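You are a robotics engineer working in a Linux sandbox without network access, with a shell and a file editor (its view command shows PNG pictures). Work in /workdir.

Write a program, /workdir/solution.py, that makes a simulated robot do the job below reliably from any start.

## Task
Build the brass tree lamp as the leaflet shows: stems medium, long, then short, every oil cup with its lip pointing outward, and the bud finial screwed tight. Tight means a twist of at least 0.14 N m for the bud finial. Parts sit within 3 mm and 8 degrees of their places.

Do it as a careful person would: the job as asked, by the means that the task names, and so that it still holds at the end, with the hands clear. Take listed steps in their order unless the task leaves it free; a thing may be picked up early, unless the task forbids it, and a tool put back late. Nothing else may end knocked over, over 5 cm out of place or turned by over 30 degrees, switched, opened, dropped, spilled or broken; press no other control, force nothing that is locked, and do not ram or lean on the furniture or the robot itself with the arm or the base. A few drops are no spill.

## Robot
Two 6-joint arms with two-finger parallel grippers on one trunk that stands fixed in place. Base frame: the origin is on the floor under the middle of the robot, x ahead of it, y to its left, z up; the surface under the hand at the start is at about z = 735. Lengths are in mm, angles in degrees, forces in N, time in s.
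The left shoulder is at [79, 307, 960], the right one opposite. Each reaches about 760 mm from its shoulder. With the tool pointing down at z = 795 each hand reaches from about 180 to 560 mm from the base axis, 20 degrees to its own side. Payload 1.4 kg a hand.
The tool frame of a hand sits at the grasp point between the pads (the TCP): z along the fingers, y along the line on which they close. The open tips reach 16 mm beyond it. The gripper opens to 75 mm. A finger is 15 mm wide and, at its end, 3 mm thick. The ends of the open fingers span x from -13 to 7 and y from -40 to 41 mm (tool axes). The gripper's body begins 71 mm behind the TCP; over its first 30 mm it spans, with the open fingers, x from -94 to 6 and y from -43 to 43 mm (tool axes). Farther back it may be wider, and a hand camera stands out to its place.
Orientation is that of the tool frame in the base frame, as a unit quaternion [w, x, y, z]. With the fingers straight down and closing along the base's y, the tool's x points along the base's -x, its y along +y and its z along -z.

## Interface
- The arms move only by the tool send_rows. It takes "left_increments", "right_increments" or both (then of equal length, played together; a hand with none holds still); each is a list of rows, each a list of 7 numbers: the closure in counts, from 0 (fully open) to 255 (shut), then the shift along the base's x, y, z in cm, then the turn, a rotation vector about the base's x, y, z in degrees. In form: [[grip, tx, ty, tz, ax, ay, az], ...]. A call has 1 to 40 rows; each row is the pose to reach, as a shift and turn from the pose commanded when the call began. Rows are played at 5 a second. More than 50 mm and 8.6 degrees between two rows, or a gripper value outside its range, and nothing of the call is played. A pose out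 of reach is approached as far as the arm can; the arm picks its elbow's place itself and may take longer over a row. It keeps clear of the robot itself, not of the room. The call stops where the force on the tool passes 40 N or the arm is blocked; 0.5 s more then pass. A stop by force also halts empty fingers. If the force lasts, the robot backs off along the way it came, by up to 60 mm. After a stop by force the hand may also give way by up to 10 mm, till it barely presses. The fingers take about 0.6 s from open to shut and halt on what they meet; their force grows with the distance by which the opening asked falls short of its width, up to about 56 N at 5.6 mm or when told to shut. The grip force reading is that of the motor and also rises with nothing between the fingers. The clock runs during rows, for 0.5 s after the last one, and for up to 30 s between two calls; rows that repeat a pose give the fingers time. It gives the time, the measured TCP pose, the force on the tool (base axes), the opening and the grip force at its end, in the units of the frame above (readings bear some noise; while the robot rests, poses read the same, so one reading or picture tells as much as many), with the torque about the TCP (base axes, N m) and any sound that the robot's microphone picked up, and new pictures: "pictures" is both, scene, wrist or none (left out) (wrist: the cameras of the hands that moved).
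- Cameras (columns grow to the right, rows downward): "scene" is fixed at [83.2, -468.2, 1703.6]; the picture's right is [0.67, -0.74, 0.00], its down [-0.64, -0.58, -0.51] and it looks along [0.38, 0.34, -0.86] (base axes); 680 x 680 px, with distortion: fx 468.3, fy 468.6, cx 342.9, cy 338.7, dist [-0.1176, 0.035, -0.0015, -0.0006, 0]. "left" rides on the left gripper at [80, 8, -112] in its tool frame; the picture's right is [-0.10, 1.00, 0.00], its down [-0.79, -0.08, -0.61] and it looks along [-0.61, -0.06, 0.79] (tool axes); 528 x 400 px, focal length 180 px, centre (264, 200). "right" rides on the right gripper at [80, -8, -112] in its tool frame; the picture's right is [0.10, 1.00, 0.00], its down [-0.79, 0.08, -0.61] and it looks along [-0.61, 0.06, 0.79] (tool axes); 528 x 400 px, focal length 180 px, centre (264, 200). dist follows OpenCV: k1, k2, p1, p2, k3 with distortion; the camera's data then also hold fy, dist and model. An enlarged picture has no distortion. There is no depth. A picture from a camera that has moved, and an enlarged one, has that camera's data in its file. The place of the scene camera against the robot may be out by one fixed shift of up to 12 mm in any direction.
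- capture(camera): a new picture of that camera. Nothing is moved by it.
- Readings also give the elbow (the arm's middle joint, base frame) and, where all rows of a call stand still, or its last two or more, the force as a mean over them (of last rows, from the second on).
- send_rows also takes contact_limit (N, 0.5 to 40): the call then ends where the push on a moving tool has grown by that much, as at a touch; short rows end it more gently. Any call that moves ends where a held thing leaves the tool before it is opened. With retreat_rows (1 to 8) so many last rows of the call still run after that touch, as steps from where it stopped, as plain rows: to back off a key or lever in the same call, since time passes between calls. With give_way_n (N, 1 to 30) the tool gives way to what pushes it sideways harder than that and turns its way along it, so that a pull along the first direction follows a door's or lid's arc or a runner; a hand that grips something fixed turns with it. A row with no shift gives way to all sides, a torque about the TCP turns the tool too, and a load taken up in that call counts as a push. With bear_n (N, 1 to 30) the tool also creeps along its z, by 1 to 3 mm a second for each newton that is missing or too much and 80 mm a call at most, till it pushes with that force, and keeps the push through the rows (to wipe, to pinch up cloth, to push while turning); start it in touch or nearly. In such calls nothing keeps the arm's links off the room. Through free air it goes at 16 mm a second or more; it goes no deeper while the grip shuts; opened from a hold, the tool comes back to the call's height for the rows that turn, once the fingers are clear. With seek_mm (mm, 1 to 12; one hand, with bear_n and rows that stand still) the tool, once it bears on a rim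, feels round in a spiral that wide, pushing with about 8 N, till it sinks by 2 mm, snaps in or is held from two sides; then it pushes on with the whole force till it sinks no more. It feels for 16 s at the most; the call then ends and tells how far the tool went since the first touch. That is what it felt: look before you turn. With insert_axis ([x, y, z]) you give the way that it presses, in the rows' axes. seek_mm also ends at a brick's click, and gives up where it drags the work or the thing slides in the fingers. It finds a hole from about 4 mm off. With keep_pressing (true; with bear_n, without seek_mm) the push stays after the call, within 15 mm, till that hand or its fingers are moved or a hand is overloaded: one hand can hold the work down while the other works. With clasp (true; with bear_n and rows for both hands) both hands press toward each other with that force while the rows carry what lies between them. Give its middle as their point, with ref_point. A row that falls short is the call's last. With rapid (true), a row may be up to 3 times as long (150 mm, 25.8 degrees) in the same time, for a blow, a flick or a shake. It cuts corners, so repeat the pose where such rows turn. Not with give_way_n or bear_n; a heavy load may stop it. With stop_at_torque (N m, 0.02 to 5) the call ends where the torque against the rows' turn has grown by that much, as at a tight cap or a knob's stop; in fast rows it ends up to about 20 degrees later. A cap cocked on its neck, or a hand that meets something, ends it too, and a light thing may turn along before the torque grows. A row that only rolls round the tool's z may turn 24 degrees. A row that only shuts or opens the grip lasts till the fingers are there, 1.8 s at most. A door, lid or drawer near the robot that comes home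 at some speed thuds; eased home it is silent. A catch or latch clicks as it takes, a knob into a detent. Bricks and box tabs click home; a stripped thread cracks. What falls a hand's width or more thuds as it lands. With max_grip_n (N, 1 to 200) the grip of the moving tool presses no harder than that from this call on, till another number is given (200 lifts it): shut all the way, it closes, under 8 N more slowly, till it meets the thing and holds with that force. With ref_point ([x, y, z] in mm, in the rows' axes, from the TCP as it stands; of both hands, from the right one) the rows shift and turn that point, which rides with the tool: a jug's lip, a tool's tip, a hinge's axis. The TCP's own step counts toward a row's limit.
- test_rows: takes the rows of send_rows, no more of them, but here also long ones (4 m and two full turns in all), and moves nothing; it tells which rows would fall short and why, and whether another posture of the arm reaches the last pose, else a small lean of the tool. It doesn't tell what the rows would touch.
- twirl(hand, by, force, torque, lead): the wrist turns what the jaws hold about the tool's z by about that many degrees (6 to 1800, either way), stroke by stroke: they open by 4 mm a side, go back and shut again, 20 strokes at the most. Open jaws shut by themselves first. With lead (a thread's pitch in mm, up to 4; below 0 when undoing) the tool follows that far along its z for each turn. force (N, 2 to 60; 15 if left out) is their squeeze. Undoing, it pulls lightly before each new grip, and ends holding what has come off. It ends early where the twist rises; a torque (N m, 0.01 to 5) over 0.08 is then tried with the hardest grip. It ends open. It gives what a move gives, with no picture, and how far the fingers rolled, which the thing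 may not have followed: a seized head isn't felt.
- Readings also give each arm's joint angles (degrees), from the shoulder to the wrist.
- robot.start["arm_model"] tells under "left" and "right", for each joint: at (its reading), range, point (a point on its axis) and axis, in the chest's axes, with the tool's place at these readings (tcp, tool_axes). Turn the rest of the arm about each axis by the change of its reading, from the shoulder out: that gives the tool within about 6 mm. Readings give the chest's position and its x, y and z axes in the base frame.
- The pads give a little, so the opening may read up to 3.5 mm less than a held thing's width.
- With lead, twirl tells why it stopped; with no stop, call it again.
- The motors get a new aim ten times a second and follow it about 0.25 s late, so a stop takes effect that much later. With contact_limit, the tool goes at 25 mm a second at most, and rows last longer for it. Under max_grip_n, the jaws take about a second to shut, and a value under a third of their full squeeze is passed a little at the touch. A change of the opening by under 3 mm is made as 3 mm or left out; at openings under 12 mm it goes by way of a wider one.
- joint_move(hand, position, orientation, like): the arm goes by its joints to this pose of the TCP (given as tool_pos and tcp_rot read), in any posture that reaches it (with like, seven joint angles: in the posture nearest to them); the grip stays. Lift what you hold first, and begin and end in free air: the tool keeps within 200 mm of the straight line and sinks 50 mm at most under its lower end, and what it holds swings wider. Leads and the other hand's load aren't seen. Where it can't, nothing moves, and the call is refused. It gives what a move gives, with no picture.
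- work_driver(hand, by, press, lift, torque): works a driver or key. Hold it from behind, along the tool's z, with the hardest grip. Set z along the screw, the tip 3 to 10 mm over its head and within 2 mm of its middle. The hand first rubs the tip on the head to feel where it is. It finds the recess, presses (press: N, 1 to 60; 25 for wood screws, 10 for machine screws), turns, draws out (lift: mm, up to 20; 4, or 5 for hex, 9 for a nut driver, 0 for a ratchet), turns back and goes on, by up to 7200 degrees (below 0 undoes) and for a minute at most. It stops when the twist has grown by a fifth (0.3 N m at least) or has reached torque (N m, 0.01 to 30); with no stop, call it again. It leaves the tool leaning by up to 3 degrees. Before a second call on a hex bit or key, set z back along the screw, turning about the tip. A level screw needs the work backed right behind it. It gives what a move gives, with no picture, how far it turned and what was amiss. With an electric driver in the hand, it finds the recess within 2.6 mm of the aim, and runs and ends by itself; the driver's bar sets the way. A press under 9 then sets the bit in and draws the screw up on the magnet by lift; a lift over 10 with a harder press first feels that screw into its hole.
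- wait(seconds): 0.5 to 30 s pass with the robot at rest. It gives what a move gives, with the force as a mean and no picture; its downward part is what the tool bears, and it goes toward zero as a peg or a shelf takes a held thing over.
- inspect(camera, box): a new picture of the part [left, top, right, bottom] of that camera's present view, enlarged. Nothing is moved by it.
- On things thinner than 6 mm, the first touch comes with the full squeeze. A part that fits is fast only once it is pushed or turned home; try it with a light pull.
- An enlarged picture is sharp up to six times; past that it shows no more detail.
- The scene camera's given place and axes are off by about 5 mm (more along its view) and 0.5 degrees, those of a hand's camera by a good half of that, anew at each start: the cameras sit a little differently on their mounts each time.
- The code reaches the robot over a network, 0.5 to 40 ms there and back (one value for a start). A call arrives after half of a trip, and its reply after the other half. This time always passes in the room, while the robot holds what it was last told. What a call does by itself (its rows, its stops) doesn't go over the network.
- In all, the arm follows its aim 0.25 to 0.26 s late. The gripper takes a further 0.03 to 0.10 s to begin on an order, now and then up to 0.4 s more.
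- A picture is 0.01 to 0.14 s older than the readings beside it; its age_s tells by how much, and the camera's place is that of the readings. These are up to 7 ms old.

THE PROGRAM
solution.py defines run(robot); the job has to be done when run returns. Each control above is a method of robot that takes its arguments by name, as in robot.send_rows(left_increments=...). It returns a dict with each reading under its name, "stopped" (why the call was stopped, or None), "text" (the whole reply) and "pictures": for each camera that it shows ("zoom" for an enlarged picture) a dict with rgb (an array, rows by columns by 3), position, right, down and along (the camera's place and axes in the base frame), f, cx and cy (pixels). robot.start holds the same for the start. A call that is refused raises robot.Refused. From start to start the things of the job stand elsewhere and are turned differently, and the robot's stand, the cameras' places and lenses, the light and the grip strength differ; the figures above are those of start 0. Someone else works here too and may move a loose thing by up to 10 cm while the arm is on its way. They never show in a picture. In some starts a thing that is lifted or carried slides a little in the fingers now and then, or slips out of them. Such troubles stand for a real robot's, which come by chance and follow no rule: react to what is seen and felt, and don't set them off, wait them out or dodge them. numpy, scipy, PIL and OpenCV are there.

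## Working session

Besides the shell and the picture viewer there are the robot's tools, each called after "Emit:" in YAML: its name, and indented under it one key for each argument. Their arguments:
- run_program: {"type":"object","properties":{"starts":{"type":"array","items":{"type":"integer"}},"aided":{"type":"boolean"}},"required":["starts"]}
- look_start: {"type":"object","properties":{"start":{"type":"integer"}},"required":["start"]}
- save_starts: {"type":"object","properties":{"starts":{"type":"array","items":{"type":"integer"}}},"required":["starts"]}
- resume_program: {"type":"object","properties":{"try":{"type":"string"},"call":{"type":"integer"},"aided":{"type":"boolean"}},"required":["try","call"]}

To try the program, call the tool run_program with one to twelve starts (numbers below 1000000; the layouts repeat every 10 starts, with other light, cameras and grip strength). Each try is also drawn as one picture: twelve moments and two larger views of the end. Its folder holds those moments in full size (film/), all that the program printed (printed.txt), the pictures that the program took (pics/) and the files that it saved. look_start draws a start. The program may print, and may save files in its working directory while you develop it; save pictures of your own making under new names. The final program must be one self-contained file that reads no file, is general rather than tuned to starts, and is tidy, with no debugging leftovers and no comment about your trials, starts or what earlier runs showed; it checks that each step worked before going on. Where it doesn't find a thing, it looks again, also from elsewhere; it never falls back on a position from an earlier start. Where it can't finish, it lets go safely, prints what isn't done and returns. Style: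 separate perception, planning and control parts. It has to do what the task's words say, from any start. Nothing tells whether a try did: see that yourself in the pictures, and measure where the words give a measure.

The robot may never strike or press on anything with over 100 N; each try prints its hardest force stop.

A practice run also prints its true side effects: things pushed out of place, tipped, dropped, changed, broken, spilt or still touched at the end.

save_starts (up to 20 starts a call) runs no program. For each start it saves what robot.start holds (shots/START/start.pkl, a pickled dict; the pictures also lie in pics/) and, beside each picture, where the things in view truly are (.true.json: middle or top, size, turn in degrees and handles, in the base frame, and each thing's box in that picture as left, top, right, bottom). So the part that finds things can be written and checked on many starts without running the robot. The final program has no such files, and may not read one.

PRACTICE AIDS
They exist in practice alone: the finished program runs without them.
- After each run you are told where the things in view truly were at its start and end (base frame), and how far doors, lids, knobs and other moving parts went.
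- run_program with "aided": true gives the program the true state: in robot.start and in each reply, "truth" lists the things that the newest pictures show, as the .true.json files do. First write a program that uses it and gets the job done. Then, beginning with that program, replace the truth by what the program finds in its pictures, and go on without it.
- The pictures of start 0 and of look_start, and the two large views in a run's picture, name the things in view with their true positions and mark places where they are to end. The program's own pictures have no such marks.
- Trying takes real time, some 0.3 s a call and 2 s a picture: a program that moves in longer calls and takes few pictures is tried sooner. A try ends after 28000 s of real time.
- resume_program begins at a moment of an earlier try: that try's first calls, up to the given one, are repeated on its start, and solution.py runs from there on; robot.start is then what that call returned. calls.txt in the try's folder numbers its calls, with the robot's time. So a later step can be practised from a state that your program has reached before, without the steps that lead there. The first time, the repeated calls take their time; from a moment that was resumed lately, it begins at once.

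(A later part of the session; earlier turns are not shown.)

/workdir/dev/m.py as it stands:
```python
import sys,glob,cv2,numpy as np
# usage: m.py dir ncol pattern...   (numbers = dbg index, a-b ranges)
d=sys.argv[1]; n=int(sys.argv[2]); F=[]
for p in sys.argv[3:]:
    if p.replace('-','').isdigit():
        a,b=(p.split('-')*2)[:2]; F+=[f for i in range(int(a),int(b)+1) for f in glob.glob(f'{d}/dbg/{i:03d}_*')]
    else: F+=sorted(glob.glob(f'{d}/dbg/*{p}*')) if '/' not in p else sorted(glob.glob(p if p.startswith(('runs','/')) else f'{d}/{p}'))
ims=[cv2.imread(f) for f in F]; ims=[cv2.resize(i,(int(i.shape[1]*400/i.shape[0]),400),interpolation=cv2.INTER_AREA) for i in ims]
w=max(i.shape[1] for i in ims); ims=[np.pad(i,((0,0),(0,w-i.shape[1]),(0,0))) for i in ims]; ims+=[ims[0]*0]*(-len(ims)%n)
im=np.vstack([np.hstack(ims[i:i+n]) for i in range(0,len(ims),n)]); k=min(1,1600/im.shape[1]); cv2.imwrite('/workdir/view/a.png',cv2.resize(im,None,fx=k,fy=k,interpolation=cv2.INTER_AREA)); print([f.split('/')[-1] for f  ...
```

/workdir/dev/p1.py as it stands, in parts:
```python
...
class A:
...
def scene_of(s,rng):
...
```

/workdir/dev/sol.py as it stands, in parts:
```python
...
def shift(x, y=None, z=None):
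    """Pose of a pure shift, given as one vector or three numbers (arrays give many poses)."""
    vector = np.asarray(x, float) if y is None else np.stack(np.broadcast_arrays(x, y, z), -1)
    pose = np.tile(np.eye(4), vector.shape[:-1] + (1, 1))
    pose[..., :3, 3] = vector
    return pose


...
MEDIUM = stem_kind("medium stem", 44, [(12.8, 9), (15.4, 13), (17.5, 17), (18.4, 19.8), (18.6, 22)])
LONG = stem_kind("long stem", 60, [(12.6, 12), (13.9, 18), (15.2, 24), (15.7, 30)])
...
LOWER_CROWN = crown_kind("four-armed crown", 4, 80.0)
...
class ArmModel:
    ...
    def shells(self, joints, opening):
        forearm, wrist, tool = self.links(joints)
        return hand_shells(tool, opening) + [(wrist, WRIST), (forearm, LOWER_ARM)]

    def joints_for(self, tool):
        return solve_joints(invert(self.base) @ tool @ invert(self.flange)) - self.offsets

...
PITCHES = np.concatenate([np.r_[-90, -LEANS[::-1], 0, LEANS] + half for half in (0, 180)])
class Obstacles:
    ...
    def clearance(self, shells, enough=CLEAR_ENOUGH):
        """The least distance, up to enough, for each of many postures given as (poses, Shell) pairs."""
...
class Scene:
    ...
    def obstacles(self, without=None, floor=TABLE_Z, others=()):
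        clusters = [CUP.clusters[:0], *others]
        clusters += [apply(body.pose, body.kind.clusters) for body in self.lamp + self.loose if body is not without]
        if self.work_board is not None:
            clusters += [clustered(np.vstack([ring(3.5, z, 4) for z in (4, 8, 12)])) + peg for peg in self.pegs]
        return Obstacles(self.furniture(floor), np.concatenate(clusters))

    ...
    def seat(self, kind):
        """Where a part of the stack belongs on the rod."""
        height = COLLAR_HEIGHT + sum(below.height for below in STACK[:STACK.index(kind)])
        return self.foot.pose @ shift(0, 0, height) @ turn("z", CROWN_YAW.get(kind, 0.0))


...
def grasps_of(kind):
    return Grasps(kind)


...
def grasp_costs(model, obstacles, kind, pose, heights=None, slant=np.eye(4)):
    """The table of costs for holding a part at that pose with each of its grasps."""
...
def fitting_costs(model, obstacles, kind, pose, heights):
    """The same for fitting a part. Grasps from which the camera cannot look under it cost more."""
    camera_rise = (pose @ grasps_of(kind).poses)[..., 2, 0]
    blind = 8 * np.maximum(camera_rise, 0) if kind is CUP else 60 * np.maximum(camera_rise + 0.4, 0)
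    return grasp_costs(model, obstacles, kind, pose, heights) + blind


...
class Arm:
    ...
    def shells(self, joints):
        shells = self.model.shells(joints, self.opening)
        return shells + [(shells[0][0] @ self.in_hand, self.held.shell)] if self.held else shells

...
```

Emit:
run_program:
  starts: [0,7]
  aided: true

```text
start 0: the program ran to its end; ended at 469 s after 314 calls; force stops 0; side effects: none; picture: runs/011_start0/film.png
truly, at the start (base frame, mm): medium lamp stem middle [669.0, -376.0, 757.0], turned -153.0 degrees; four-armed crown middle [520.0, 140.0, 759.0], turned -90.0 degrees; brass oil cup middle [391.0, 344.0, 760.0], turned 2.0 degrees; brass oil cup middle [487.0, 366.0, 760.0], turned 100.0 degrees; brass oil cup middle [561.0, 360.0, 760.0], turned 110.0 degrees; brass oil cup middle [390.0, 212.0, 760.0], turned 175.0 degrees; long lamp stem middle [637.0, -515.0, 750.0], turned 88.0 degrees; three-armed crown middle [428.0, -476.0, 759.0], turned -12.0 degrees; brass oil cup middle [360.0, 303.0, 751.0], turned 46.0 degrees; brass oil cup middle [486.0, 275.0, 760.0], turned -110.0 degrees; brass oil cup middle [563.0, 272.0, 760.0], turned -30.0 degrees; short lamp stem middle [551.0, -473.0, 761.0], turned -163.0 degrees; bud finial middle [672.0, -294.0, 748.0], turned -57.0 degrees; green school t-shirt middle [423.0, 561.0, 769.0], its own corners (two of the hem, then the upper outer ends) [[436.0, 528.0, 745.0], [440.0, 554.0, 740.0], [508.0, 619.0, 740.0], [321.0, 534.0, 740.0]], the middle of its top edge [405.0, 605.0, 741.0], 22% lying open; washing basket middle [420.0, 555.0, 780.0], turned 0.0 degrees; lamp foot middle [478.0, -260.0, 863.0], turned -90.0 degrees
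truly, at the end (base frame, mm): medium lamp stem middle [481.0, -260.0, 809.0], turned -149.0 degrees; four-armed crown middle [482.0, -260.0, 843.0], turned -180.0 degrees; brass oil cup middle [391.0, 344.0, 760.0], turned 2.0 degrees; brass oil cup middle [487.0, 366.0, 760.0], turned 100.0 degrees; brass oil cup middle [561.0, 360.0, 760.0], turned 110.0 degrees; brass oil cup middle [542.0, -200.0, 848.0], turned 45.0 degrees; long lamp stem middle [637.0, -515.0, 750.0], turned 88.0 degrees; three-armed crown middle [428.0, -476.0, 759.0], turned -12.0 degrees; brass oil cup middle [360.0, 303.0, 751.0], turned 46.0 degrees; brass oil cup middle [486.0, 275.0, 760.0], turned -110.0 degrees; brass oil cup middle [482.0, -1.0, 748.0], turned -18.0 degrees; short lamp stem middle [551.0, -473.0, 761.0], turned -163.0 degrees; bud finial middle [337.0, -30.0, 748.0], turned -135.0 degrees; lamp parts board middle [488.0, 230.0, 741.0], turned -90.0 degrees; lamp foot middle [482.0, -260.0, 863.0], turned -90.0 degrees; leaflet middle [668.0, 220.0, 882.0], turned -90.0 degrees
Setback in filling the four-armed crown with cups: the oil cup is not where it was
Setback in filling the four-armed crown with cups: the oil cup is not where it was
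Setback in filling the four-armed crown with cups: the oil cup is not where it was
Setback in filling the four-armed crown with cups: the oil cup is not where it was
Setback in filling the four-armed crown with cups: the oil cup is not where it was
Setback in filling the four-armed crown with cups: the oil cup is not where it was
Setback in filling the four-armed crown with cups: the oil cup is not where it was
self.take(move)
    ~~~~~~~~~^^^^^^
  File "solution.py", line 1632, in take
    self.look_at(arm, part, 15)
    ~~~~~~~~~~~~^^^^^^^^^^^^^^^
  File "solution.py", line 1605, in look_at
    raise Setback(f"the {part.kind.name} is not where it was")
<run_path>.Setback: the oil cup is not where it was

start 7: the program ran to its end; ended at 285 s after 208 calls; force stops 0; side effects: none; picture: runs/011_start7/film.png
truly, at the start (base frame, mm): medium lamp stem middle [642.0, -250.0, 753.0], turned -125.0 degrees; four-armed crown middle [520.0, 140.0, 759.0], turned -90.0 degrees; brass oil cup middle [416.0, 360.0, 760.0], turned 60.0 degrees; brass oil cup middle [487.0, 366.0, 760.0], turned 100.0 degrees; brass oil cup middle [561.0, 360.0, 760.0], turned 110.0 degrees; brass oil cup middle [398.0, 84.0, 760.0], turned -155.0 degrees; long lamp stem middle [573.0, -425.0, 777.0], turned -90.0 degrees; three-armed crown middle [442.0, -451.0, 759.0], turned -23.0 degrees; brass oil cup middle [349.0, 273.0, 747.0], turned -128.0 degrees; brass oil cup middle [486.0, 275.0, 760.0], turned -110.0 degrees; brass oil cup middle [563.0, 259.0, 760.0], turned -180.0 degrees; short lamp stem middle [342.0, -344.0, 751.0], turned 97.0 degrees; bud finial middle [616.0, -358.0, 752.0], turned 2.0 degrees; lamp foot middle [478.0, -260.0, 863.0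], turned -90.0 degrees; green school t-shirt middle [423.0, 561.0, 769.0], its own corners (two of the hem, then the upper outer ends) [[436.0, 528.0, 745.0], [440.0, 554.0, 740.0], [508.0, 619.0, 740.0], [321.0, 534.0, 740.0]], the middle of its top edge [405.0, 605.0, 741.0], 22% lying open; washing basket middle [420.0, 555.0, 780.0], turned 0.0 degrees
truly, at the end (base frame, mm): medium lamp stem middle [480.0, -260.0, 809.0], turned -163.0 degrees; four-armed crown middle [480.0, -260.0, 843.0], turned 179.0 degrees; brass oil cup middle [487.0, 366.0, 760.0], turned 100.0 degrees; brass oil cup middle [561.0, 360.0, 760.0], turned 110.0 degrees; brass oil cup middle [398.0, 84.0, 760.0], turned -155.0 degrees; long lamp stem middle [573.0, -425.0, 777.0], turned -90.0 degrees; three-armed crown middle [443.0, -451.0, 759.0], turned -23.0 degrees; brass oil cup middle [349.0, 273.0, 747.0], turned -128.0 degrees; brass oil cup middle [486.0, 275.0, 760.0], turned -110.0 degrees; brass oil cup middle [563.0, 259.0, 760.0], turned -179.0 degrees; short lamp stem middle [342.0, -344.0, 751.0], turned 97.0 degrees; bud finial middle [302.0, -608.0, 748.0], turned -50.0 degrees; leaflet middle [668.0, 220.0, 882.0], turned -90.0 degrees; lamp parts board middle [488.0, 230.0, 741.0], turned -90.0 degrees; lamp foot middle [480.0, -260.0, 863.0], turned -90.0 degrees; lamp work board middle [488.0, -330.0, 747.0], turned -90.0 degrees
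Setback in fitting the four-armed crown: the bud finial is not where it was
Setback in filling the four-armed crown with cups: the oil cup needs another grasp
Setback in filling the four-armed crown with cups: the oil cup is not where it was
Setback in filling the four-armed crown with cups: the oil cup needs another grasp
Setback in filling the four-armed crown with cups: the oil cup is not where it was
Setback in filling the four-armed crown with cups: the oil cup needs another grasp
Setback in filling the four-armed crown with cups: the oil cup is not where it was
  self.take(move)
    ~~~~~~~~~^^^^^^
  File "solution.py", line 1638, in take
    self.look_at(arm, part, 5)
    ~~~~~~~~~~~~^^^^^^^^^^^^^^
  File "solution.py", line 1605, in look_at
    raise Setback(f"the {part.kind.name} is not where it was")
<run_path>.Setback: the oil cup is not where it was
```

```bash
cd /workdir; grep -v "fit learn" runs/011_start0/log.txt | cut -c1-170 | sed -n '22,112p'
```

```text
[64 111s c36] look medium stem 0.91 [-0.22  0.14 -0.   -2.61  1.93  1.24]
[66 112s c36] look medium stem 0.82 [ 0.09  0.17 -0.   -0.96 -0.02  0.92]
[69 118s c36] gripped medium stem width 37.7 of 37.2 [-0.2  -0.07  0.08  0.44  0.65  0.13]
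[71 120s c37] in hand medium stem 0.79 [ 0.2  -1.13 -0.2   0.04 -0.16 -1.48] width 37.7
[76 129s c37] in hand medium stem 0.63 [-0.31  2.23  0.31 -0.06  0.4   1.38] width 37.1
[78 132s c37] STOPPED stopped in row 4 (right hand): the force on the tool changed by as much as was asked; the commanded pose now lies on the row's line, as far along as
[78 132s c37] TEXT stopped in row 4 (right hand): the force on the tool changed by as much as was asked; the commanded pose now lies on the row's line, as far along as th
[78 132s c37] down F [ 0.1 -1.   1.3] M [ 0.01 -0.01 -0.02] lag [ 0.48 -0.38  0.31  1.58  1.77  0.03]
[82 135s c37] look medium stem 0.92 [-0.05  0.03  0.    2.09  0.3   1.04]
[82 135s c37] MOVE medium stem(390,-88 t0) r c14 a=54 wp=54 az=30 -> goal
[85 137s c37] look medium stem 0.90 [-0.07  0.06 -0.   -0.53  0.8  -0.37]
[87 138s c37] look medium stem 0.74 [ 0.01  0.1  -0.   -0.41  0.18 -0.41]
[90 143s c37] gripped medium stem width 37.1 of 37.2 [ 0.34 -0.18 -0.02  1.46  0.1   0.26]
[92 145s c37] in hand medium stem 0.79 [ 0.16 -0.71 -0.23  1.11 -0.05 -2.29] width 36.8
[94 148s c38] in hand medium stem 0.82 [-0.12  0.58  0.17  0.78 -0.05  0.06] width 36.0
[97 152s c38] sight 0.90 0.96 [-0.34  0.48 -0.2   0.1   0.07  0.  ]
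[97 152s c38] line up [-0.04 -2.34 -0.    5.33 -1.08 -7.73] base [ 0.01  0.43 -0.24 -2.85 -0.83  2.72]
[100 154s c38] sight 0.91 0.95 [-0.68 -0.03 -0.4   0.17 -0.   -0.16]
[100 154s c38] line up [-0.17 -0.24  0.    0.39 -0.66  0.3 ] base [ 0.08  0.47 -0.22 -3.35 -0.86  2.5 ]
[102 157s c38] entered F [ 0.4 -0.1 -1.7] M [-0.02  0.03  0.01] lag [-0.08  1.3  -0.03 -3.44  1.27 -5.26]
[105 163s c38] seated F [ 1.2  0.  -0.7] M [-0.01  0.13  0.01] lag [-0.12  0.27 -0.05 -1.31  1.01 -2.45]
[110 166s c38] CHECK medium stem 0.84 0.77 [ 0.49  3.96 -0.96 -3.09  0.24 -0.89]
[110 166s c38] ==== CKPT fitting the four-armed crown
[110 166s c38] behind three-armed crown 2.8294417258213644 2.8294417258213644
[110 166s c38] behind short stem 2.1088953865386824 2.1088953865386824
[110 166s c38] behind long stem 3.005626704714428 3.005626704714428
[110 166s c39] behind bud finial 10.820241761288656 18.949986037429472
[110 166s c39] MOVE bud finial(677,-298 t91) r c30 a=-178 END wp=46 az=29 -> (322,-9 t91)
[113 171s c39] look bud finial 0.85 [-2.14 -1.31 -1.82 -2.19  2.11  1.07]
[115 173s c40] look bud finial 0.80 [ 0.74  0.48  1.31 -0.74  0.24  1.7 ]
[118 178s c40] gripped bud finial width 52.5 of 52.0 [ 0.2  -0.62 -0.1   2.75  1.23  2.03]
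[120 180s c40] in hand bud finial 0.86 [-0.05  0.1   1.06  2.67 -0.63 -2.01] width 52.5
[126 194s c40] in hand bud finial 0.83 [ 2.83 -0.01 -0.72  0.66  0.67  2.69] width 51.9
[128 196s c40] down F [-0.8  0.5  0.7] M [-0.05  0.03 -0.01] lag [ 0.11 -0.42 -0.14  1.94  0.79  1.34]
[132 199s c40] look bud finial 0.75 [-0.45 -0.4  -1.37  0.58  1.47  0.03]
[132 199s c40] MOVE four-armed crown(527,140 t0) r c11 a=57 wp=57 az=84 -> goal
[135 202s c40] look four-armed crown 0.98 [-0.15  0.11  0.16 -0.22 -0.73  0.06]
[137 204s c40] look four-armed crown 0.95 [ 0.06  0.07  0.04 -0.24 -2.2  -0.01]
[140 209s c40] gripped four-armed crown width 26.1 of 27.0 [ 0.76 -0.11  0.18  1.28  1.68  1.29]
[142 211s c41] in hand four-armed crown 0.79 [ 2.3  -0.41  1.66  0.05 -0.04  0.47] width 25.8
[144 216s c41] in hand four-armed crown 0.87 [-0.18 -0.12 -0.02 -0.25  0.2   0.19] width 25.8
[147 221s c41] sight 0.88 0.97 [ 0.44  0.14  0.15  0.19 -0.11 -0.1 ]
[147 221s c41] line up [  2.01  -0.78  -0.31   8.52  -3.68 -15.46] base [ 0.    0.24  0.44  1.24 -0.03  2.64]
[150 222s c41] sight 0.89 0.97 [-0.03 -0.01 -0.01  0.01  0.05  0.02]
[150 222s c41] line up [ 0.03 -0.22  0.22  0.51 -1.   -0.21] base [ 0.11  0.24  0.32  1.49 -0.14  2.25]
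[153 224s c41] sight 0.90 0.97 [ 0.04 -0.    0.03 -0.01  0.05  0.02]
[153 224s c41] line up [-0.05  0.03 -0.44 -0.02 -0.16  1.02] base [ 0.    0.25 -0.34  1.77 -0.89  2.6 ]
[155 227s c41] entered F [-0.4  0.4 -2.7] M [ 0.02  0.08 -0.02] lag [-1.33  1.    0.77 -4.8   3.88 -0.21]
[158 232s c41] seated F [-0.5  0.4 -2.7] M [-0.01  0.05  0.  ] lag [-1.22  0.9   0.57 -5.54  3.77  0.27]
[163 235s c42] CHECK four-armed crown 0.93 0.92 [-0.26 -0.25  0.68 -0.22 -0.51 -1.08]
[163 235s c42] ==== CKPT filling the four-armed crown with cups
[163 235s c43] MOVE oil cup(404,214 t0) l c13 a=32 wp=32 az=-6 -> (292,116 t0)
[166 240s c43] look oil cup 0.85 [-0.12 -0.56 -0.53 -1.19  1.56  1.71]
[168 242s c43] look oil cup 0.78 [-0.13 -0.2   0.64 -0.67  0.89 -0.19]
[171 247s c43] gripped oil cup width 40.6 of 41.0 [ 0.07  0.06  0.11  0.15 -0.05  0.3 ]
[173 249s c43] in hand oil cup 0.77 [-0.32 -0.08 -1.23  2.97  0.1  -2.05] width 40.6
[178 255s c44] in hand oil cup 0.67 [-0.37  2.15 -0.    0.39  0.05 -0.72] width 40.6
[180 258s c44] STOPPED stopped in row 4 (left hand): the force on the tool changed by as much as was asked; the commanded pose now lies on the row's line, as far along as
[180 258s c44] TEXT stopped in row 4 (left hand): the force on the tool changed by as much as was asked; the commanded pose now lies on the row's line, as far along as th
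[180 258s c44] down F [0.9 0.7 0. ] M [-0.01  0.02 -0.01] lag [-1.18 -1.04  0.03  3.22 -4.95  0.17]
[184 261s c44] look oil cup 0.61 [ 0.12  0.08 -2.43  3.47 -8.4   6.08]
[184 261s c44] MOVE oil cup(295,108 t0) r c4 a=16 wp=16 az=-262 -> goal
[188 269s c44] look oil cup 0.62 [ 0.02  0.04  1.63  1.46 -3.15 -2.71]
[190 271s c44] look oil cup 0.56 [-0.02  0.06 -0.26  0.83 -1.19  0.36]
[193 276s c44] gripped oil cup width 42.3 of 41.0 [ 0.2   0.11  0.19  1.14 -0.28  1.32]
[195 278s c44] in hand oil cup 0.65 [-0.22  0.64  0.17  1.87 -0.05 -1.92] width 42.3
[197 282s c44] in hand oil cup 0.63 [ 0.52 -0.7  -0.65  0.1  -0.38 -0.57] width 42.3
[200 286s c45] sight 0.71 0.94 [ 0.64 -0.52 -0.33 -0.74 -0.23  0.94]
[200 286s c45] line up [  0.35   2.21  -1.65  -2.49  -0.69 -13.6 ] base [-0.07  0.38 -0.59 -1.3  -0.53  5.05]
[203 287s c45] sight 0.57 0.92 [-0.03  0.89 -0.03 -0.57  0.11  0.49]
[203 287s c45] line up [ 0.45 -0.56 -0.36  0.42 -1.62 -1.54] base [-0.1   0.48 -0.72 -0.47 -1.12  4.02]
[206 289s c45] sight 0.60 0.91 [ 0.64  0.25  0.35 -0.51  0.06  0.48]
[206 289s c45] line up [ 0.77 -0.44  0.67  0.72  0.3   2.14] base [-0.18  0.52 -0.74 -0.09 -1.05  4.03]
[208 292s c45] seated F [0.3 0.3 1.2] M [ 0.    0.   -0.03] lag [-0.27 -0.28 -0.04  0.73 -0.57  1.04]
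[213 295s c45] CHECK cup 0.77 0.95 [-0.72 -0.43  0.92  0.64  0.03  3.04] crown [-0.14  0.01  0.2   0.94 -0.77  2.56]
[213 295s c45] ==== CKPT filling the four-armed crown with cups
[213 295s c46] MOVE oil cup(569,275 t0) l c13 a=32 wp=32 az=-34 -> (472,8 t0)
[216 299s c46] look oil cup 0.75 [-0.14 -0.13  2.89 -0.99 -0.32  5.65]
[218 301s c47] look oil cup 0.72 [-0.13  0.03  0.2  -1.32  0.2  -0.79]
[221 306s c47] gripped oil cup width 40.3 of 41.0 [-0.1  -0.59  0.04  1.53 -2.42 -0.21]
[223 308s c47] in hand oil cup 0.64 [0.47 2.14 1.25 3.42 0.26 2.2 ] width 40.3
[228 314s c47] in hand oil cup 0.59 [-0.75  2.06 -0.69  0.54  0.14 -1.04] width 40.3
[230 317s c47] down F [-2.4  2.8  5.4] M [ 0.07  0.12 -0.02] lag [-0.64 -0.92  0.35  3.04 -3.93  4.62]
[234 320s c47] look oil cup 0.57 [ 0.11  0.16  1.91  5.4  -7.09  7.11]
[234 320s c47] MOVE oil cup(477,1 t0) r c4 a=16 wp=16 az=2 -> goal
[238 326s c47] look oil cup 0.54 [ 0.02  0.08 -0.21  1.51 -0.39 -2.36]
[238 326s c47] SETBACK the oil cup is not where it was
[238 326s c47] ==== CKPT filling the four-armed crown with cups
[245 338s c50]   found oil cup [483.29  -2.16 747.36] tilt 0 yaw -19 match 0.86
[245 338s c51] MOVE oil cup(483,-2 t0) r c4 a=16 wp=16 az=1 -> goal
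[249 350s c51] look oil cup 0.57 [ 0.01  0.04 -0.33 -2.01  3.01  1.41]
```

```bash
cd /workdir; ls runs/011_start0/dbg | sed -n '72,112p' | tr '\n' ' '; python3 dev/m.py runs/011_start0 4 _166_ _168_ _173_ _184_ _188_ _190_ _195_ _206_ _213_ _238_
```

```text
072_150_sight.jpg 073_153_sight.jpg 074_153_sight.jpg 075_156_entered.jpg 076_159_seated.jpg 077_163_sight.jpg 078_163_sight.jpg 079_165_learn_posture.jpg 080_166_look_at.jpg 081_168_look_at.jpg 082_173_look_in_hand.jpg 083_175_learn_posture.jpg 084_178_look_in_hand.jpg 085_181_down.jpg 086_184_look_at.jpg 087_187_learn_posture.jpg 088_188_look_at.jpg 089_190_look_at.jpg 090_195_look_in_hand.jpg 091_197_look_in_hand.jpg 092_200_sight.jpg 093_200_sight.jpg 094_203_sight.jpg 095_203_sight.jpg 096_206_sight.jpg 097_206_sight.jpg 098_209_seated.jpg 099_213_sight.jpg 100_213_sight.jpg 101_215_learn_posture.jpg 102_216_look_at.jpg 103_218_look_at.jpg 104_223_look_in_hand.jpg 105_225_learn_posture.jpg 106_228_look_in_hand.jpg 107_231_down.jpg 108_234_look_at.jpg 109_237_learn_posture.jpg 110_238_look_at.jpg 111_241_learn_posture.jpg 112_244_learn_posture.jpg ['080_166_look_at.jpg', '081_168_look_at.jpg', '082_173_look_in_hand.jpg', '086_184_look_at.jpg', '088_188_look_at.jpg', '089_190_look_at.jpg', '090_195_look_in_hand.jpg', '096_206_sight.jpg', '097_206_sight.jpg', '099_213_sight.jpg', '100_213_sight.jpg', '110_238_look_at.jpg']
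```

View /workdir/view/a.png

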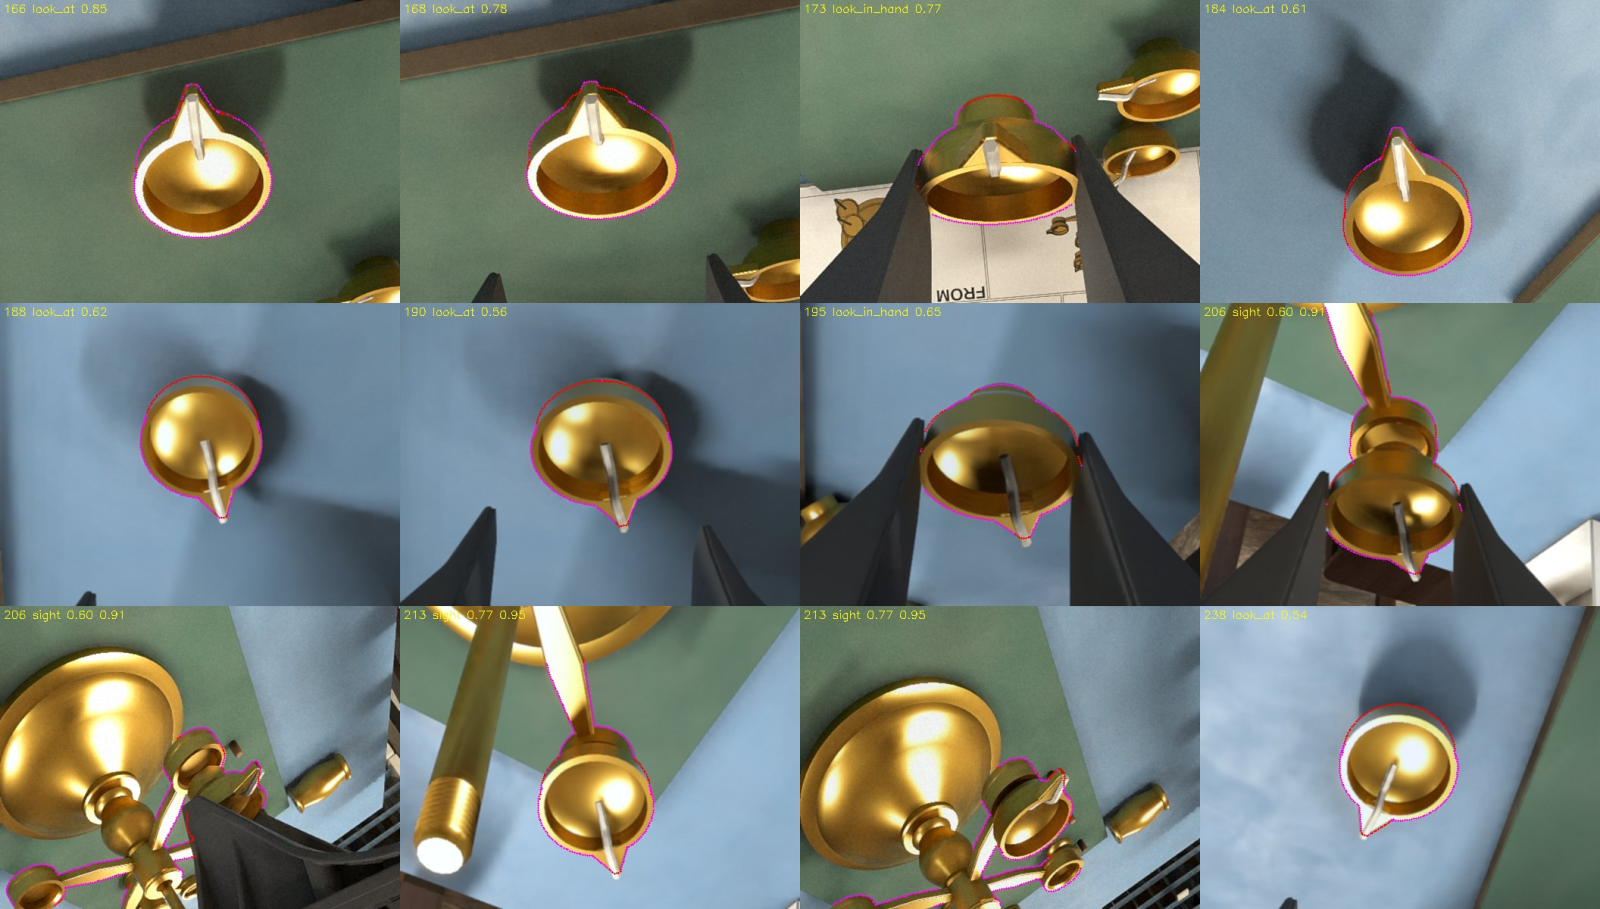

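```bash
cd /workdir; awk -F'[][ ]' '$2>=130 && $2<=236' runs/011_start0/moves.txt | sed -e 's/  */ /g' -e 's/ M \[[^]]*\]//' -e 's/stopped in.*/STOP/' | cut -c1-170
```

```text
[130 197s] r 2 lag [ 0.38 -0.7 -0.21 2.04 1.49 1.64] F [ 0.6 -1.1 1.9] w 69.0 q [ 44. 31. 142. -38. -0. 2.] 
[131 199s] r 7 lag [ 0.42 -0.5 0.07 1.55 1.88 0.88] F [-0.6 -0.8 -0.2] w 69.0 q [ 44. 9. 138. -14. -1. 2.] 
[133 202s] r 10 lag [ 0.65 -0.08 -0.43 2.34 2. 1.56] F [-7. -3.8 0.7] w 41.8 q [ 34. 63. 52. 20. -42. -30.] 
[136 204s] r 4 lag [ 0.51 0.08 -0.48 1.99 0.64 2.03] F [-0.3 0.7 2.3] w 41.8 q [ 34. 67. 55. 14. -42. -30.] 
[138 205s] r 2 lag [ 0.46 0.15 -0.43 1.27 0.46 -1.04] F [-4.9 -1.9 0.6] w 41.8 q [ 34. 67. 56. 13. -42. -31.] 
[139 207s] r 6 lag [ 0.46 0.07 -0.29 1.39 1.36 1.19] F [-2.4 -1.8 0.6] w 41.8 q [ 34. 71. 55. 9. -42. -31.] {'contact_limit': 14} 
[140 209s] r 3 lag [ 0.75 -0.11 0.16 1.29 1.66 1.29] F [0.4 0.5 2.5] w 26.1 q [ 34. 71. 55. 9. -43. -31.] 
[141 211s] r 6 lag [ -1.69 1.63 -0.57 -1.89 -4.51 -11.13] F [-0.4 -0.3 -4.5] w 25.8 q [ 34. 64. 52. 22. -42. -31.] fell short
[143 216s] r 22 lag [-1.85 0.89 1.23 -5.42 4.47 0.87] F [-1. 0.5 -0.9] w 25.8 q [ 9. -6. 115. 17. 8. 6.] 
[145 221s] l 19 lag [-0.28 0.2 0.12 -1.05 0.53 1.36] F [-0.5 0.8 0.8] w 75.1 q [-45. 32. 60. 29. 31. 54.] 
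[148 222s] r 4 lag [-1.41 0.97 0.4 -4.46 3.29 0.25] F [ 2.3 1.7 -1.9] w 25.8 q [ 7. -4. 117. 12. 7. 7.] 
[151 224s] r 2 lag [-1.5 1.04 0.28 -4.53 3.07 -1.12] F [ 1.8 0.3 -2.5] w 25.8 q [ 7. -4. 118. 12. 6. 7.] 
[154 225s] r 2 lag [-1.33 0.9 0.77 -4.3 3.81 -1.54] F [-0.2 0.1 -3.7] w 25.8 q [ 7. -4. 118. 12. 6. 7.] 
[155 227s] r 8 lag [-1.33 1. 0.77 -4.8 3.88 -0.21] F [-0.4 0.4 -2.7] w 25.8 q [ 7. -3. 122. 6. 6. 7.] {'contact_limit': 9} 
[157 231s] r 14 lag [-1.22 0.8 0.56 -5.02 3.61 -0.16] F [-0.3 0.7 -1.3] w 25.8 q [ 7. 13. 139. -27. 7. 7.] 
[158 232s] r 4 lag [-1.22 0.9 0.57 -5.54 3.77 0.27] F [-0.5 0.4 -2.7] w 25.8 q [ 7. 15. 139. -29. 7. 7.] {'contact_limit': 9} 
[160 233s] r 2 lag [-1.09 -2.22 0.33 4.16 4.47 11.07] F [0.6 0.3 1.2] w 41.8 q [ 7. 14. 139. -32. 7. 7.] fell short
[161 235s] r 6 lag [-0.06 -0.27 0.35 1.33 0.09 0.23] F [ 0. -0.6 -1.4] w 41.8 q [ 8. -3. 137. -12. 7. 7.] 
[164 240s] l 15 lag [ 0.03 0.03 -0.16 -0.46 -0.83 -1.38] F [ 1.8 -1.2 0.2] w 56.0 q [-19. 3. 135. 8. -9. -10.] 
[167 242s] l 4 lag [-0.21 0.01 0.36 -0.16 0.08 1.31] F [-0.9 -0.4 1.8] w 56.0 q [-19. 8. 139. -2. -9. -10.] 
[169 243s] l 2 lag [-0.05 0.21 0.08 -0.06 -0.18 0.89] F [ 0.5 -0.2 0.8] w 56.0 q [-19. 8. 140. -3. -9. -10.] 
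[170 245s] l 7 lag [-0.15 0.33 0.04 -0.15 -0.15 -0.01] F [-1.8 -0.4 1.5] w 56.0 q [-19. 17. 143. -15. -9. -11.] {'contact_limit': 14} 
[171 247s] l 3 lag [ 0.06 0.06 0.11 0.15 -0.05 0.29] F [-1.2 -0.1 -0.3] w 40.6 q [-19. 17. 143. -15. -9. -11.] 
[172 249s] l 6 lag [ 0.14 0.24 -0.07 -0.35 0.24 -1.19] F [ 0. 0.6 -1.5] w 40.6 q [-19. 2. 136. 7. -9. -10.] 
[174 252s] l 10 lag [ 0.12 0.3 0.4 -0.16 0.36 0.12] F [-0.9 0.2 0.5] w 40.6 q [-40. -7. 143. 10. 8. 19.] 
[176 253s] l 4 lag [ 0.17 0.16 0.21 -0.18 -0.15 0.45] F [ 0. -0.3 1.5] w 40.6 q [-40. 3. 149. -5. 8. 19.] 
[177 255s] l 3 lag [ 0.18 0.16 0.21 -0.81 0.49 0.95] F [0.4 0.7 0.9] w 40.6 q [-40. 12. 151. -16. 8. 19.] {'contact_limit': 14} 
[179 256s] l 2 lag [ 0.16 -0.1 0.23 -0.05 0.46 0.09] F [-0.1 1. 1.2] w 40.6 q [-39. 12. 153. -21. 9. 19.] 
[180 258s] l 4 lag [-1.18 -1.04 0.03 3.21 -4.86 6.44] F [0.9 0.7 0. ] w 40.6 q [-39. 15. 154. -26. 10. 19.] {'contact_limit': 10} STOP
[182 259s] l 2 lag [-1.12 -0.95 0.01 3.02 -4.75 -0.03] F [ 0.1 -0.7 -1.3] w 56.5 q [-39. 15. 154. -26. 10. 19.] 
[183 261s] l 7 lag [-0.83 -0.9 0.01 2.27 -3.05 -0.61] F [-2. 1.7 -0.2] w 56.5 q [-39. -7. 146. 3. 10. 19.] 
[185 264s] l 13 lag [ 0.94 -1.09 0.08 3.27 -3.49 -0.85] F [-0.3 -1.5 -2.1] w 56.5 q [ 13. -16. 96. 63. -1. -1.] 
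[186 269s] r 23 lag [ 0.18 0.37 0.01 0.57 -0.52 0.11] F [-1.9 -3.6 0.1] w 55.7 q [ 58. 42. 74. 52. -13. -37.] 
[189 271s] r 4 lag [-0.04 0.05 0.09 0.4 0.66 1.15] F [-0.3 0.1 1.4] w 55.7 q [ 58. 46. 79. 44. -13. -39.] 
[191 272s] r 2 lag [-0.04 0.33 0.23 0.47 -0.77 -0.59] F [ 0.7 2.5 -0.3] w 55.7 q [ 58. 46. 80. 44. -13. -39.] 
[192 274s] r 7 lag [0.22 0.11 0.19 1.54 0.02 1.82] F [ 0. -0.3 0.4] w 55.7 q [ 58. 50. 82. 37. -13. -39.] {'contact_limit': 14} 
[193 276s] r 3 lag [ 0.22 0.11 0.19 1.14 -0.28 1.32] F [-0.5 0.7 1.5] w 42.3 q [ 58. 50. 82. 37. -13. -39.] 
[194 278s] r 7 lag [ 0.17 0.12 0.42 0.65 -0.09 -0.8 ] F [ 3.4 4.7 -0.2] w 42.3 q [ 57. 42. 75. 52. -14. -40.] 
[196 282s] r 13 lag [ 0.39 -0.04 0.59 0.61 -0.42 -0.36] F [-6.6 -1.1 -1.2] w 42.3 q [ 10. 46. 59. 60. -6. -13.] 
[198 286s] l 18 lag [-0.68 -0.06 -0.3 2.48 -2.78 -0.21] F [-3.8 2.5 -1.1] w 56.5 q [-34. 34. 70. 32. 35. 70.] 
[201 287s] r 3 lag [ 0.05 -0.3 0.43 1.01 0.41 0.66] F [1.8 0.3 0.3] w 42.3 q [ 10. 48. 58. 61. -6. -12.] 
[204 289s] r 2 lag [-0.19 0.09 0.33 0.2 0.06 -1.09] F [3.2 0.8 0.3] w 42.3 q [ 10. 48. 60. 59. -6. -11.] 
[207 290s] r 2 lag [-0.32 -0.06 -0.02 -0.02 -0.53 -1.17] F [ 0.1 0.1 -2.2] w 42.3 q [ 9. 47. 61. 58. -7. -12.] 
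[208 292s] r 6 lag [-0.27 -0.28 -0.04 0.73 -0.57 1.04] F [0.3 0.3 1.2] w 42.3 q [ 9. 47. 64. 55. -7. -12.] {'contact_limit': 7} 
[210 293s] r 2 lag [-0.05 -0.24 -0.01 1.23 -0.07 1.54] F [-2.5 -0.3 -1.3] w 58.3 q [ 9. 47. 63. 55. -7. -12.] 
[211 295s] r 7 lag [ 0.16 -0.18 -0.11 0.16 -0.41 -0.08] F [-3.4 0.1 -1.8] w 58.3 q [ 9. 45. 47. 73. -8. -12.] 
[214 299s] l 13 lag [-0.24 -0.94 -0.13 1.96 -3.53 0.24] F [ 0.8 0.6 -0.5] w 56.5 q [-0. 34. 92. 22. 15. 30.] 
[217 301s] l 3 lag [-0.16 -0.64 -0.1 1.2 -1.68 0.53] F [-2.4 -0.1 1.3] w 56.5 q [-1. 37. 96. 14. 14. 27.] 
[219 302s] l 2 lag [-0.06 -0.38 -0.31 0.41 -1.49 -1.37] F [ 2. -0.3 -0.3] w 56.5 q [-0. 37. 97. 14. 14. 27.] 
[220 304s] l 7 lag [-0.01 -0.51 -0.16 1.17 -2.07 1.08] F [-1. 1.1 0.9] w 56.5 q [-1. 42. 99. 7. 14. 27.] {'contact_limit': 14} 
[221 306s] l 3 lag [-0.11 -0.6 0.05 1.57 -2.47 -0.02] F [-1.2 0.3 0.7] w 40.3 q [-1. 42. 99. 6. 14. 27.] 
[222 308s] l 6 lag [-0.21 -0.33 -0.05 -0.09 -1.5 -2.3 ] F [ 1.3 -0.2 -1.3] w 40.3 q [-1. 33. 94. 19. 14. 26.] 
[224 311s] l 10 lag [ 0.29 -0.42 -0.06 0.03 -1.63 -1.47] F [ 2.2 -1.7 -0.3] w 40.3 q [-41. 34. 93. 17. -15. -17.] 
[226 312s] l 4 lag [-0.06 -0.45 0.16 0.84 -1.15 -0.24] F [-0.3 0.1 0.7] w 40.3 q [-40. 38. 97. 8. -14. -17.] 
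[227 314s] l 3 lag [-0.05 -0.45 0.16 0.01 -0.62 -0.27] F [ 0.2 -0.2 0.7] w 40.3 q [-40. 42. 99. 2. -14. -17.] {'contact_limit': 14} 
[229 315s] l 2 lag [-0.01 -0.03 0.41 0.05 -1. -1.64] F [ 0.1 1. -0.2] w 40.3 q [-40. 42. 102. -2. -14. -17.] 
[230 317s] l 4 lag [-0.64 -0.92 0.35 3.04 -3.93 4.62] F [-2.4 2.8 5.4] w 40.3 q [-41. 43. 102. -4. -15. -17.] {'contact_limit': 10} 
[232 318s] l 2 lag [-0.47 -0.84 0.28 1.74 -2.63 2.22] F [-0.7 0.3 2. ] w 56.3 q [-41. 43. 102. -4. -15. -16.] 
[233 320s] l 7 lag [ 0.03 -0.26 -0.22 0.62 -2.04 -2.31] F [-1.2 0.5 -2.1] w 56.3 q [-41. 32. 97. 11. -15. -16.] 
[235 324s] l 16 lag [ 0.34 -0.69 0.27 1.07 -1.49 -0.75] F [1. 0.2 1.6] w 56.3 q [ 14. -16. 96. 64. -1. -1.] 
[236 326s] r 10 lag [ 0.29 -0.04 0.29 -0.29 0.1 1.77] F [-1.3 -0.3 0.9] w 55.1 q [35. 55. 50. 62. 6. 33.] 
```

```bash
cd /workdir; awk -F'[][ ]' '$2>=90 && $2<=110' runs/011_start0/moves.txt | sed -e 's/  */ /g' -e 's/stopped in.*/STOP/' | cut -c1-170; ls runs/011_start0/pics | sed -n '1,12p;60,66p' | tr '\n' ' '; cat runs/011_start0/pics/$(ls runs/011_start0/pics | grep json | sed -n 30p)
```

```text
[90 143s] r 3 lag [ 0.34 -0.17 -0.03 1.49 0.13 0.25] F [ 0. -0.5 0. ] M [-0.03 0.02 0. ] w 37.1 q [ 33. 34. 148. -54. -0. 3.] 
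[91 145s] r 7 lag [-0.89 1.3 0.07 -4.3 -2.48 -6.1 ] F [ 0.9 0.6 -3.3] M [0.01 0.01 0.02] w 36.8 q [ 32. 9. 146. -26. -0. 3.] 
[93 148s] r 12 lag [-0.28 1.82 -0.16 -6.05 0.32 -6.17] F [-3. 0.3 -3.2] M [-0.02 0.01 -0.04] w 36.0 q [ 8. -3. 110. 23. 9. 10.] 
[95 152s] l 16 lag [-0.05 0.19 0.37 -0.95 1.13 0.16] F [-1.4 -0.2 -1.1] M [0.01 0.01 0.04] w 75.1 q [-45. 32. 60. 29. 30. 54.] 
[98 154s] r 3 lag [-0.07 1.65 -0.06 -3.73 0.48 -5.72] F [ 2.2 0.1 -1. ] M [-0.01 0.01 0.02] w 36.0 q [ 8. -3. 114. 18. 9. 10.] 
[101 155s] r 2 lag [-0.08 1.3 -0.03 -3.63 0.85 -6.39] F [ 2.1 0.4 -0.9] M [0.05 0.04 0. ] w 36.0 q [ 8. -3. 114. 17. 9. 9.] 
[102 157s] r 8 lag [-0.08 1.3 -0.03 -3.44 1.27 -5.26] F [ 0.4 -0.1 -1.7] M [-0.02 0.03 0.01] w 36.0 q [ 8. -2. 119. 11. 9. 10.] {'contact_limit': 9} 
[104 162s] r 19 lag [-0.12 0.27 -0.05 -0.93 0.56 -1.7 ] F [-1.3 0.3 0. ] M [-0.02 -0.2 0.01] w 36.0 q [ 8. 21. 139. -33. 9. 9.] 
[105 163s] r 4 lag [-0.12 0.27 -0.05 -1.31 1.01 -2.45] F [ 1.2 0. -0.7] M [-0.01 0.13 0.01] w 36.0 q [ 8. 23. 139. -36. 9. 10.] {'contact_limit': 9} 
[107 164s] r 2 lag [-0.02 0.26 0.01 -0.71 0.01 -1.95] F [-1.6 -1.2 -0.8] M [ 0.03 -0.26 -0.01] w 51.9 q [ 8. 23. 139. -36. 9. 9.] 
[108 166s] r 5 lag [ 0.14 -0.97 0.19 3.51 0.94 0.72] F [-0.4 -0.7 -1.8] M [ 0.02 -0.07 0.02] w 52.2 q [ 10. 8. 149. -31. 11. 11.] 
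000_left.json 000_left.png 000_right.json 000_right.png 000_scene.json 000_scene.png 002_zoom.json 002_zoom.png 004_zoom.json 004_zoom.png 007_right.json 007_right.png 062_right.png 063_zoom.json 063_zoom.png 065_right.json 065_right.png 066_zoom.json 066_zoom.png {"position": [315.6, -454.8, 1061.1], "right": [-0.02, 0.9994, 0.0289], "down": [0.8068, -0.001, 0.5908], "along": [0.5905, 0.0351, -0.8063], "f": 179.8, "cx": 264.0, "cy": 200.0, "age_s": 0.107}
```

```bash
cd /workdir; cat > dev/p3.py <<'EOF'
from p1 import *
R=A('right')
sc=scene_of(0,np.random.default_rng(0)); sc.loose=[]; ob=sc.obstacles(); n=len(PITCHES)//2
cols=[i for i in range(n) if 45<=PITCHES[i]<=82]; print(PITCHES[cols])
for k in (MEDIUM,LOWER_CROWN,LONG):
    top=980+k.grip_height
    print(k.name,'goal',fitting_costs(R.model,ob,k,sc.seat(k),[top+30,top-20,top-70]).min(0)[cols])
    for p in ([390,-88,747],[430,-100,747],[470,-140,747],[400,-400,747],[450,-420,747],[340,-30,735]):
        c=grasp_costs(R.model,ob,k,shift(p))+grasps_of(k).costs; print('   pick',p,c.min(0)[cols])
k=MEDIUM;G=grasps_of(k)
for c in cols:
    T=shift(390,-88,747)@G.poses[3:4,c]; q=R.model.joints_for(T); print(PITCHES[c],q.round(),[round(float(ob.clearance([s])[0]),1) for s in R.model.shells(q,np.array([52.]))])
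for c in cols:
    T=sc.seat(k)@G.poses[1:2,c]; q=R.model.joints_for(T); print(PITCHES[c],q.round(),[round(float(ob.clearance([s])[0]),1) for s in R.model.shells(q,np.array([52.]))])
EOF
python3 dev/p3.py | tail -38
```

```text
[45. 51. 54. 57. 60. 66. 74. 82.]
medium stem goal [  inf   inf 10.77  4.46  2.05  1.91 10.14   inf]
   pick [390, -88, 747] [ 0.8   0.8   0.8   1.85 10.65   inf   inf   inf]
   pick [430, -100, 747] [ 0.8   0.8   0.8   1.85 10.64   inf   inf   inf]
   pick [470, -140, 747] [ 0.8   0.8   0.8   1.85 10.64   inf   inf   inf]
   pick [400, -400, 747] [ 0.8   0.81  0.86  2.03 10.94   inf   inf   inf]
   pick [450, -420, 747] [ 0.8   0.8   0.8   1.86 10.65   inf   inf   inf]
   pick [340, -30, 735] [0.8  0.81 3.42  inf  inf  inf  inf  inf]
four-armed crown goal [  inf   inf 11.09  3.82  1.52  0.8   0.8   2.46]
   pick [390, -88, 747] [3.31 3.07 3.31 6.    inf  inf  inf  inf]
   pick [430, -100, 747] [3.33 3.1  3.34 6.03  inf  inf  inf  inf]
   pick [470, -140, 747] [3.39 3.17 4.34 7.13  inf  inf  inf  inf]
   pick [400, -400, 747] [3.46 3.27 3.52 6.24  inf  inf  inf  inf]
   pick [450, -420, 747] [3.44 3.24 3.48 6.2   inf  inf  inf  inf]
   pick [340, -30, 735] [3.3  3.4  8.62  inf  inf  inf  inf  inf]
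long stem goal [9.55 2.2  1.01 0.81 0.81 0.81 0.81 1.36]
   pick [390, -88, 747] [0.8  0.8  0.8  0.8  2.08  inf  inf  inf]
   pick [430, -100, 747] [0.8  0.8  0.8  0.8  2.08  inf  inf  inf]
   pick [470, -140, 747] [0.8  0.8  0.8  0.8  2.08  inf  inf  inf]
   pick [400, -400, 747] [0.8  0.81 0.87 0.99 2.38  inf  inf  inf]
   pick [450, -420, 747] [0.8  0.8  0.8  0.8  2.08  inf  inf  inf]
   pick [340, -30, 735] [0.8  0.81 0.82 3.88  inf  inf  inf  inf]
45.0 [[ 34.  25. 142. -32.   3.   3.]] [14.0, 14.0, 14.0, 14.0, 14.0, 14.0]
51.0 [[ 34.  27. 147. -45.   3.   2.]] [14.0, 14.0, 14.0, 14.0, 14.0, 14.0]
54.0 [[ 34.  29. 149. -52.   3.   2.]] [14.0, 14.0, 14.0, 14.0, 14.0, 14.0]
57.0 [[ 34.  31. 151. -59.   3.   2.]] [14.0, 10.1, 14.0, 14.0, 14.0, 14.0]
60.0 [[ 34.  34. 153. -67.   4.   2.]] [14.0, 1.5, 14.0, 14.0, 12.8, 14.0]
66.0 [[ 34.  41. 155. -82.   4.   2.]] [14.0, -15.4, 14.0, 14.0, -14.4, 9.0]
74.0 [[  35.   52.  156. -102.    4.    1.]] [14.0, -37.1, 14.0, 14.0, -36.7, -12.6]
82.0 [[  35.   65.  154. -120.    5.    1.]] [14.0, -57.5, 14.0, 14.0, -43.8, -35.7]
45.0 [[  4.  21. 133. -19.  -4.  -4.]] [-11.0, 14.0, 8.3, 8.2, 10.8, 14.0]
51.0 [[  4.  21. 139. -31.  -5.  -4.]] [-2.6, 14.0, 8.9, 9.1, 14.0, 14.0]
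54.0 [[  4.  22. 142. -38.  -5.  -4.]] [1.3, 14.0, 8.3, 8.8, 14.0, 14.0]
57.0 [[  4.  23. 144. -44.  -5.  -4.]] [5.1, 14.0, 9.0, 8.7, 14.0, 14.0]
60.0 [[  3.  24. 147. -51.  -6.  -3.]] [10.2, 14.0, 9.7, 9.4, 14.0, 14.0]
66.0 [[  3.  29. 150. -65.  -6.  -3.]] [14.0, 14.0, 10.0, 9.9, 14.0, 14.0]
74.0 [[  3.  38. 153. -85.  -7.  -2.]] [14.0, 1.9, 11.8, 11.8, 14.0, 14.0]
82.0 [[   3.   49.  153. -105.   -7.   -1.]] [14.0, -18.5, 13.3, 13.3, 14.0, 14.0]
```

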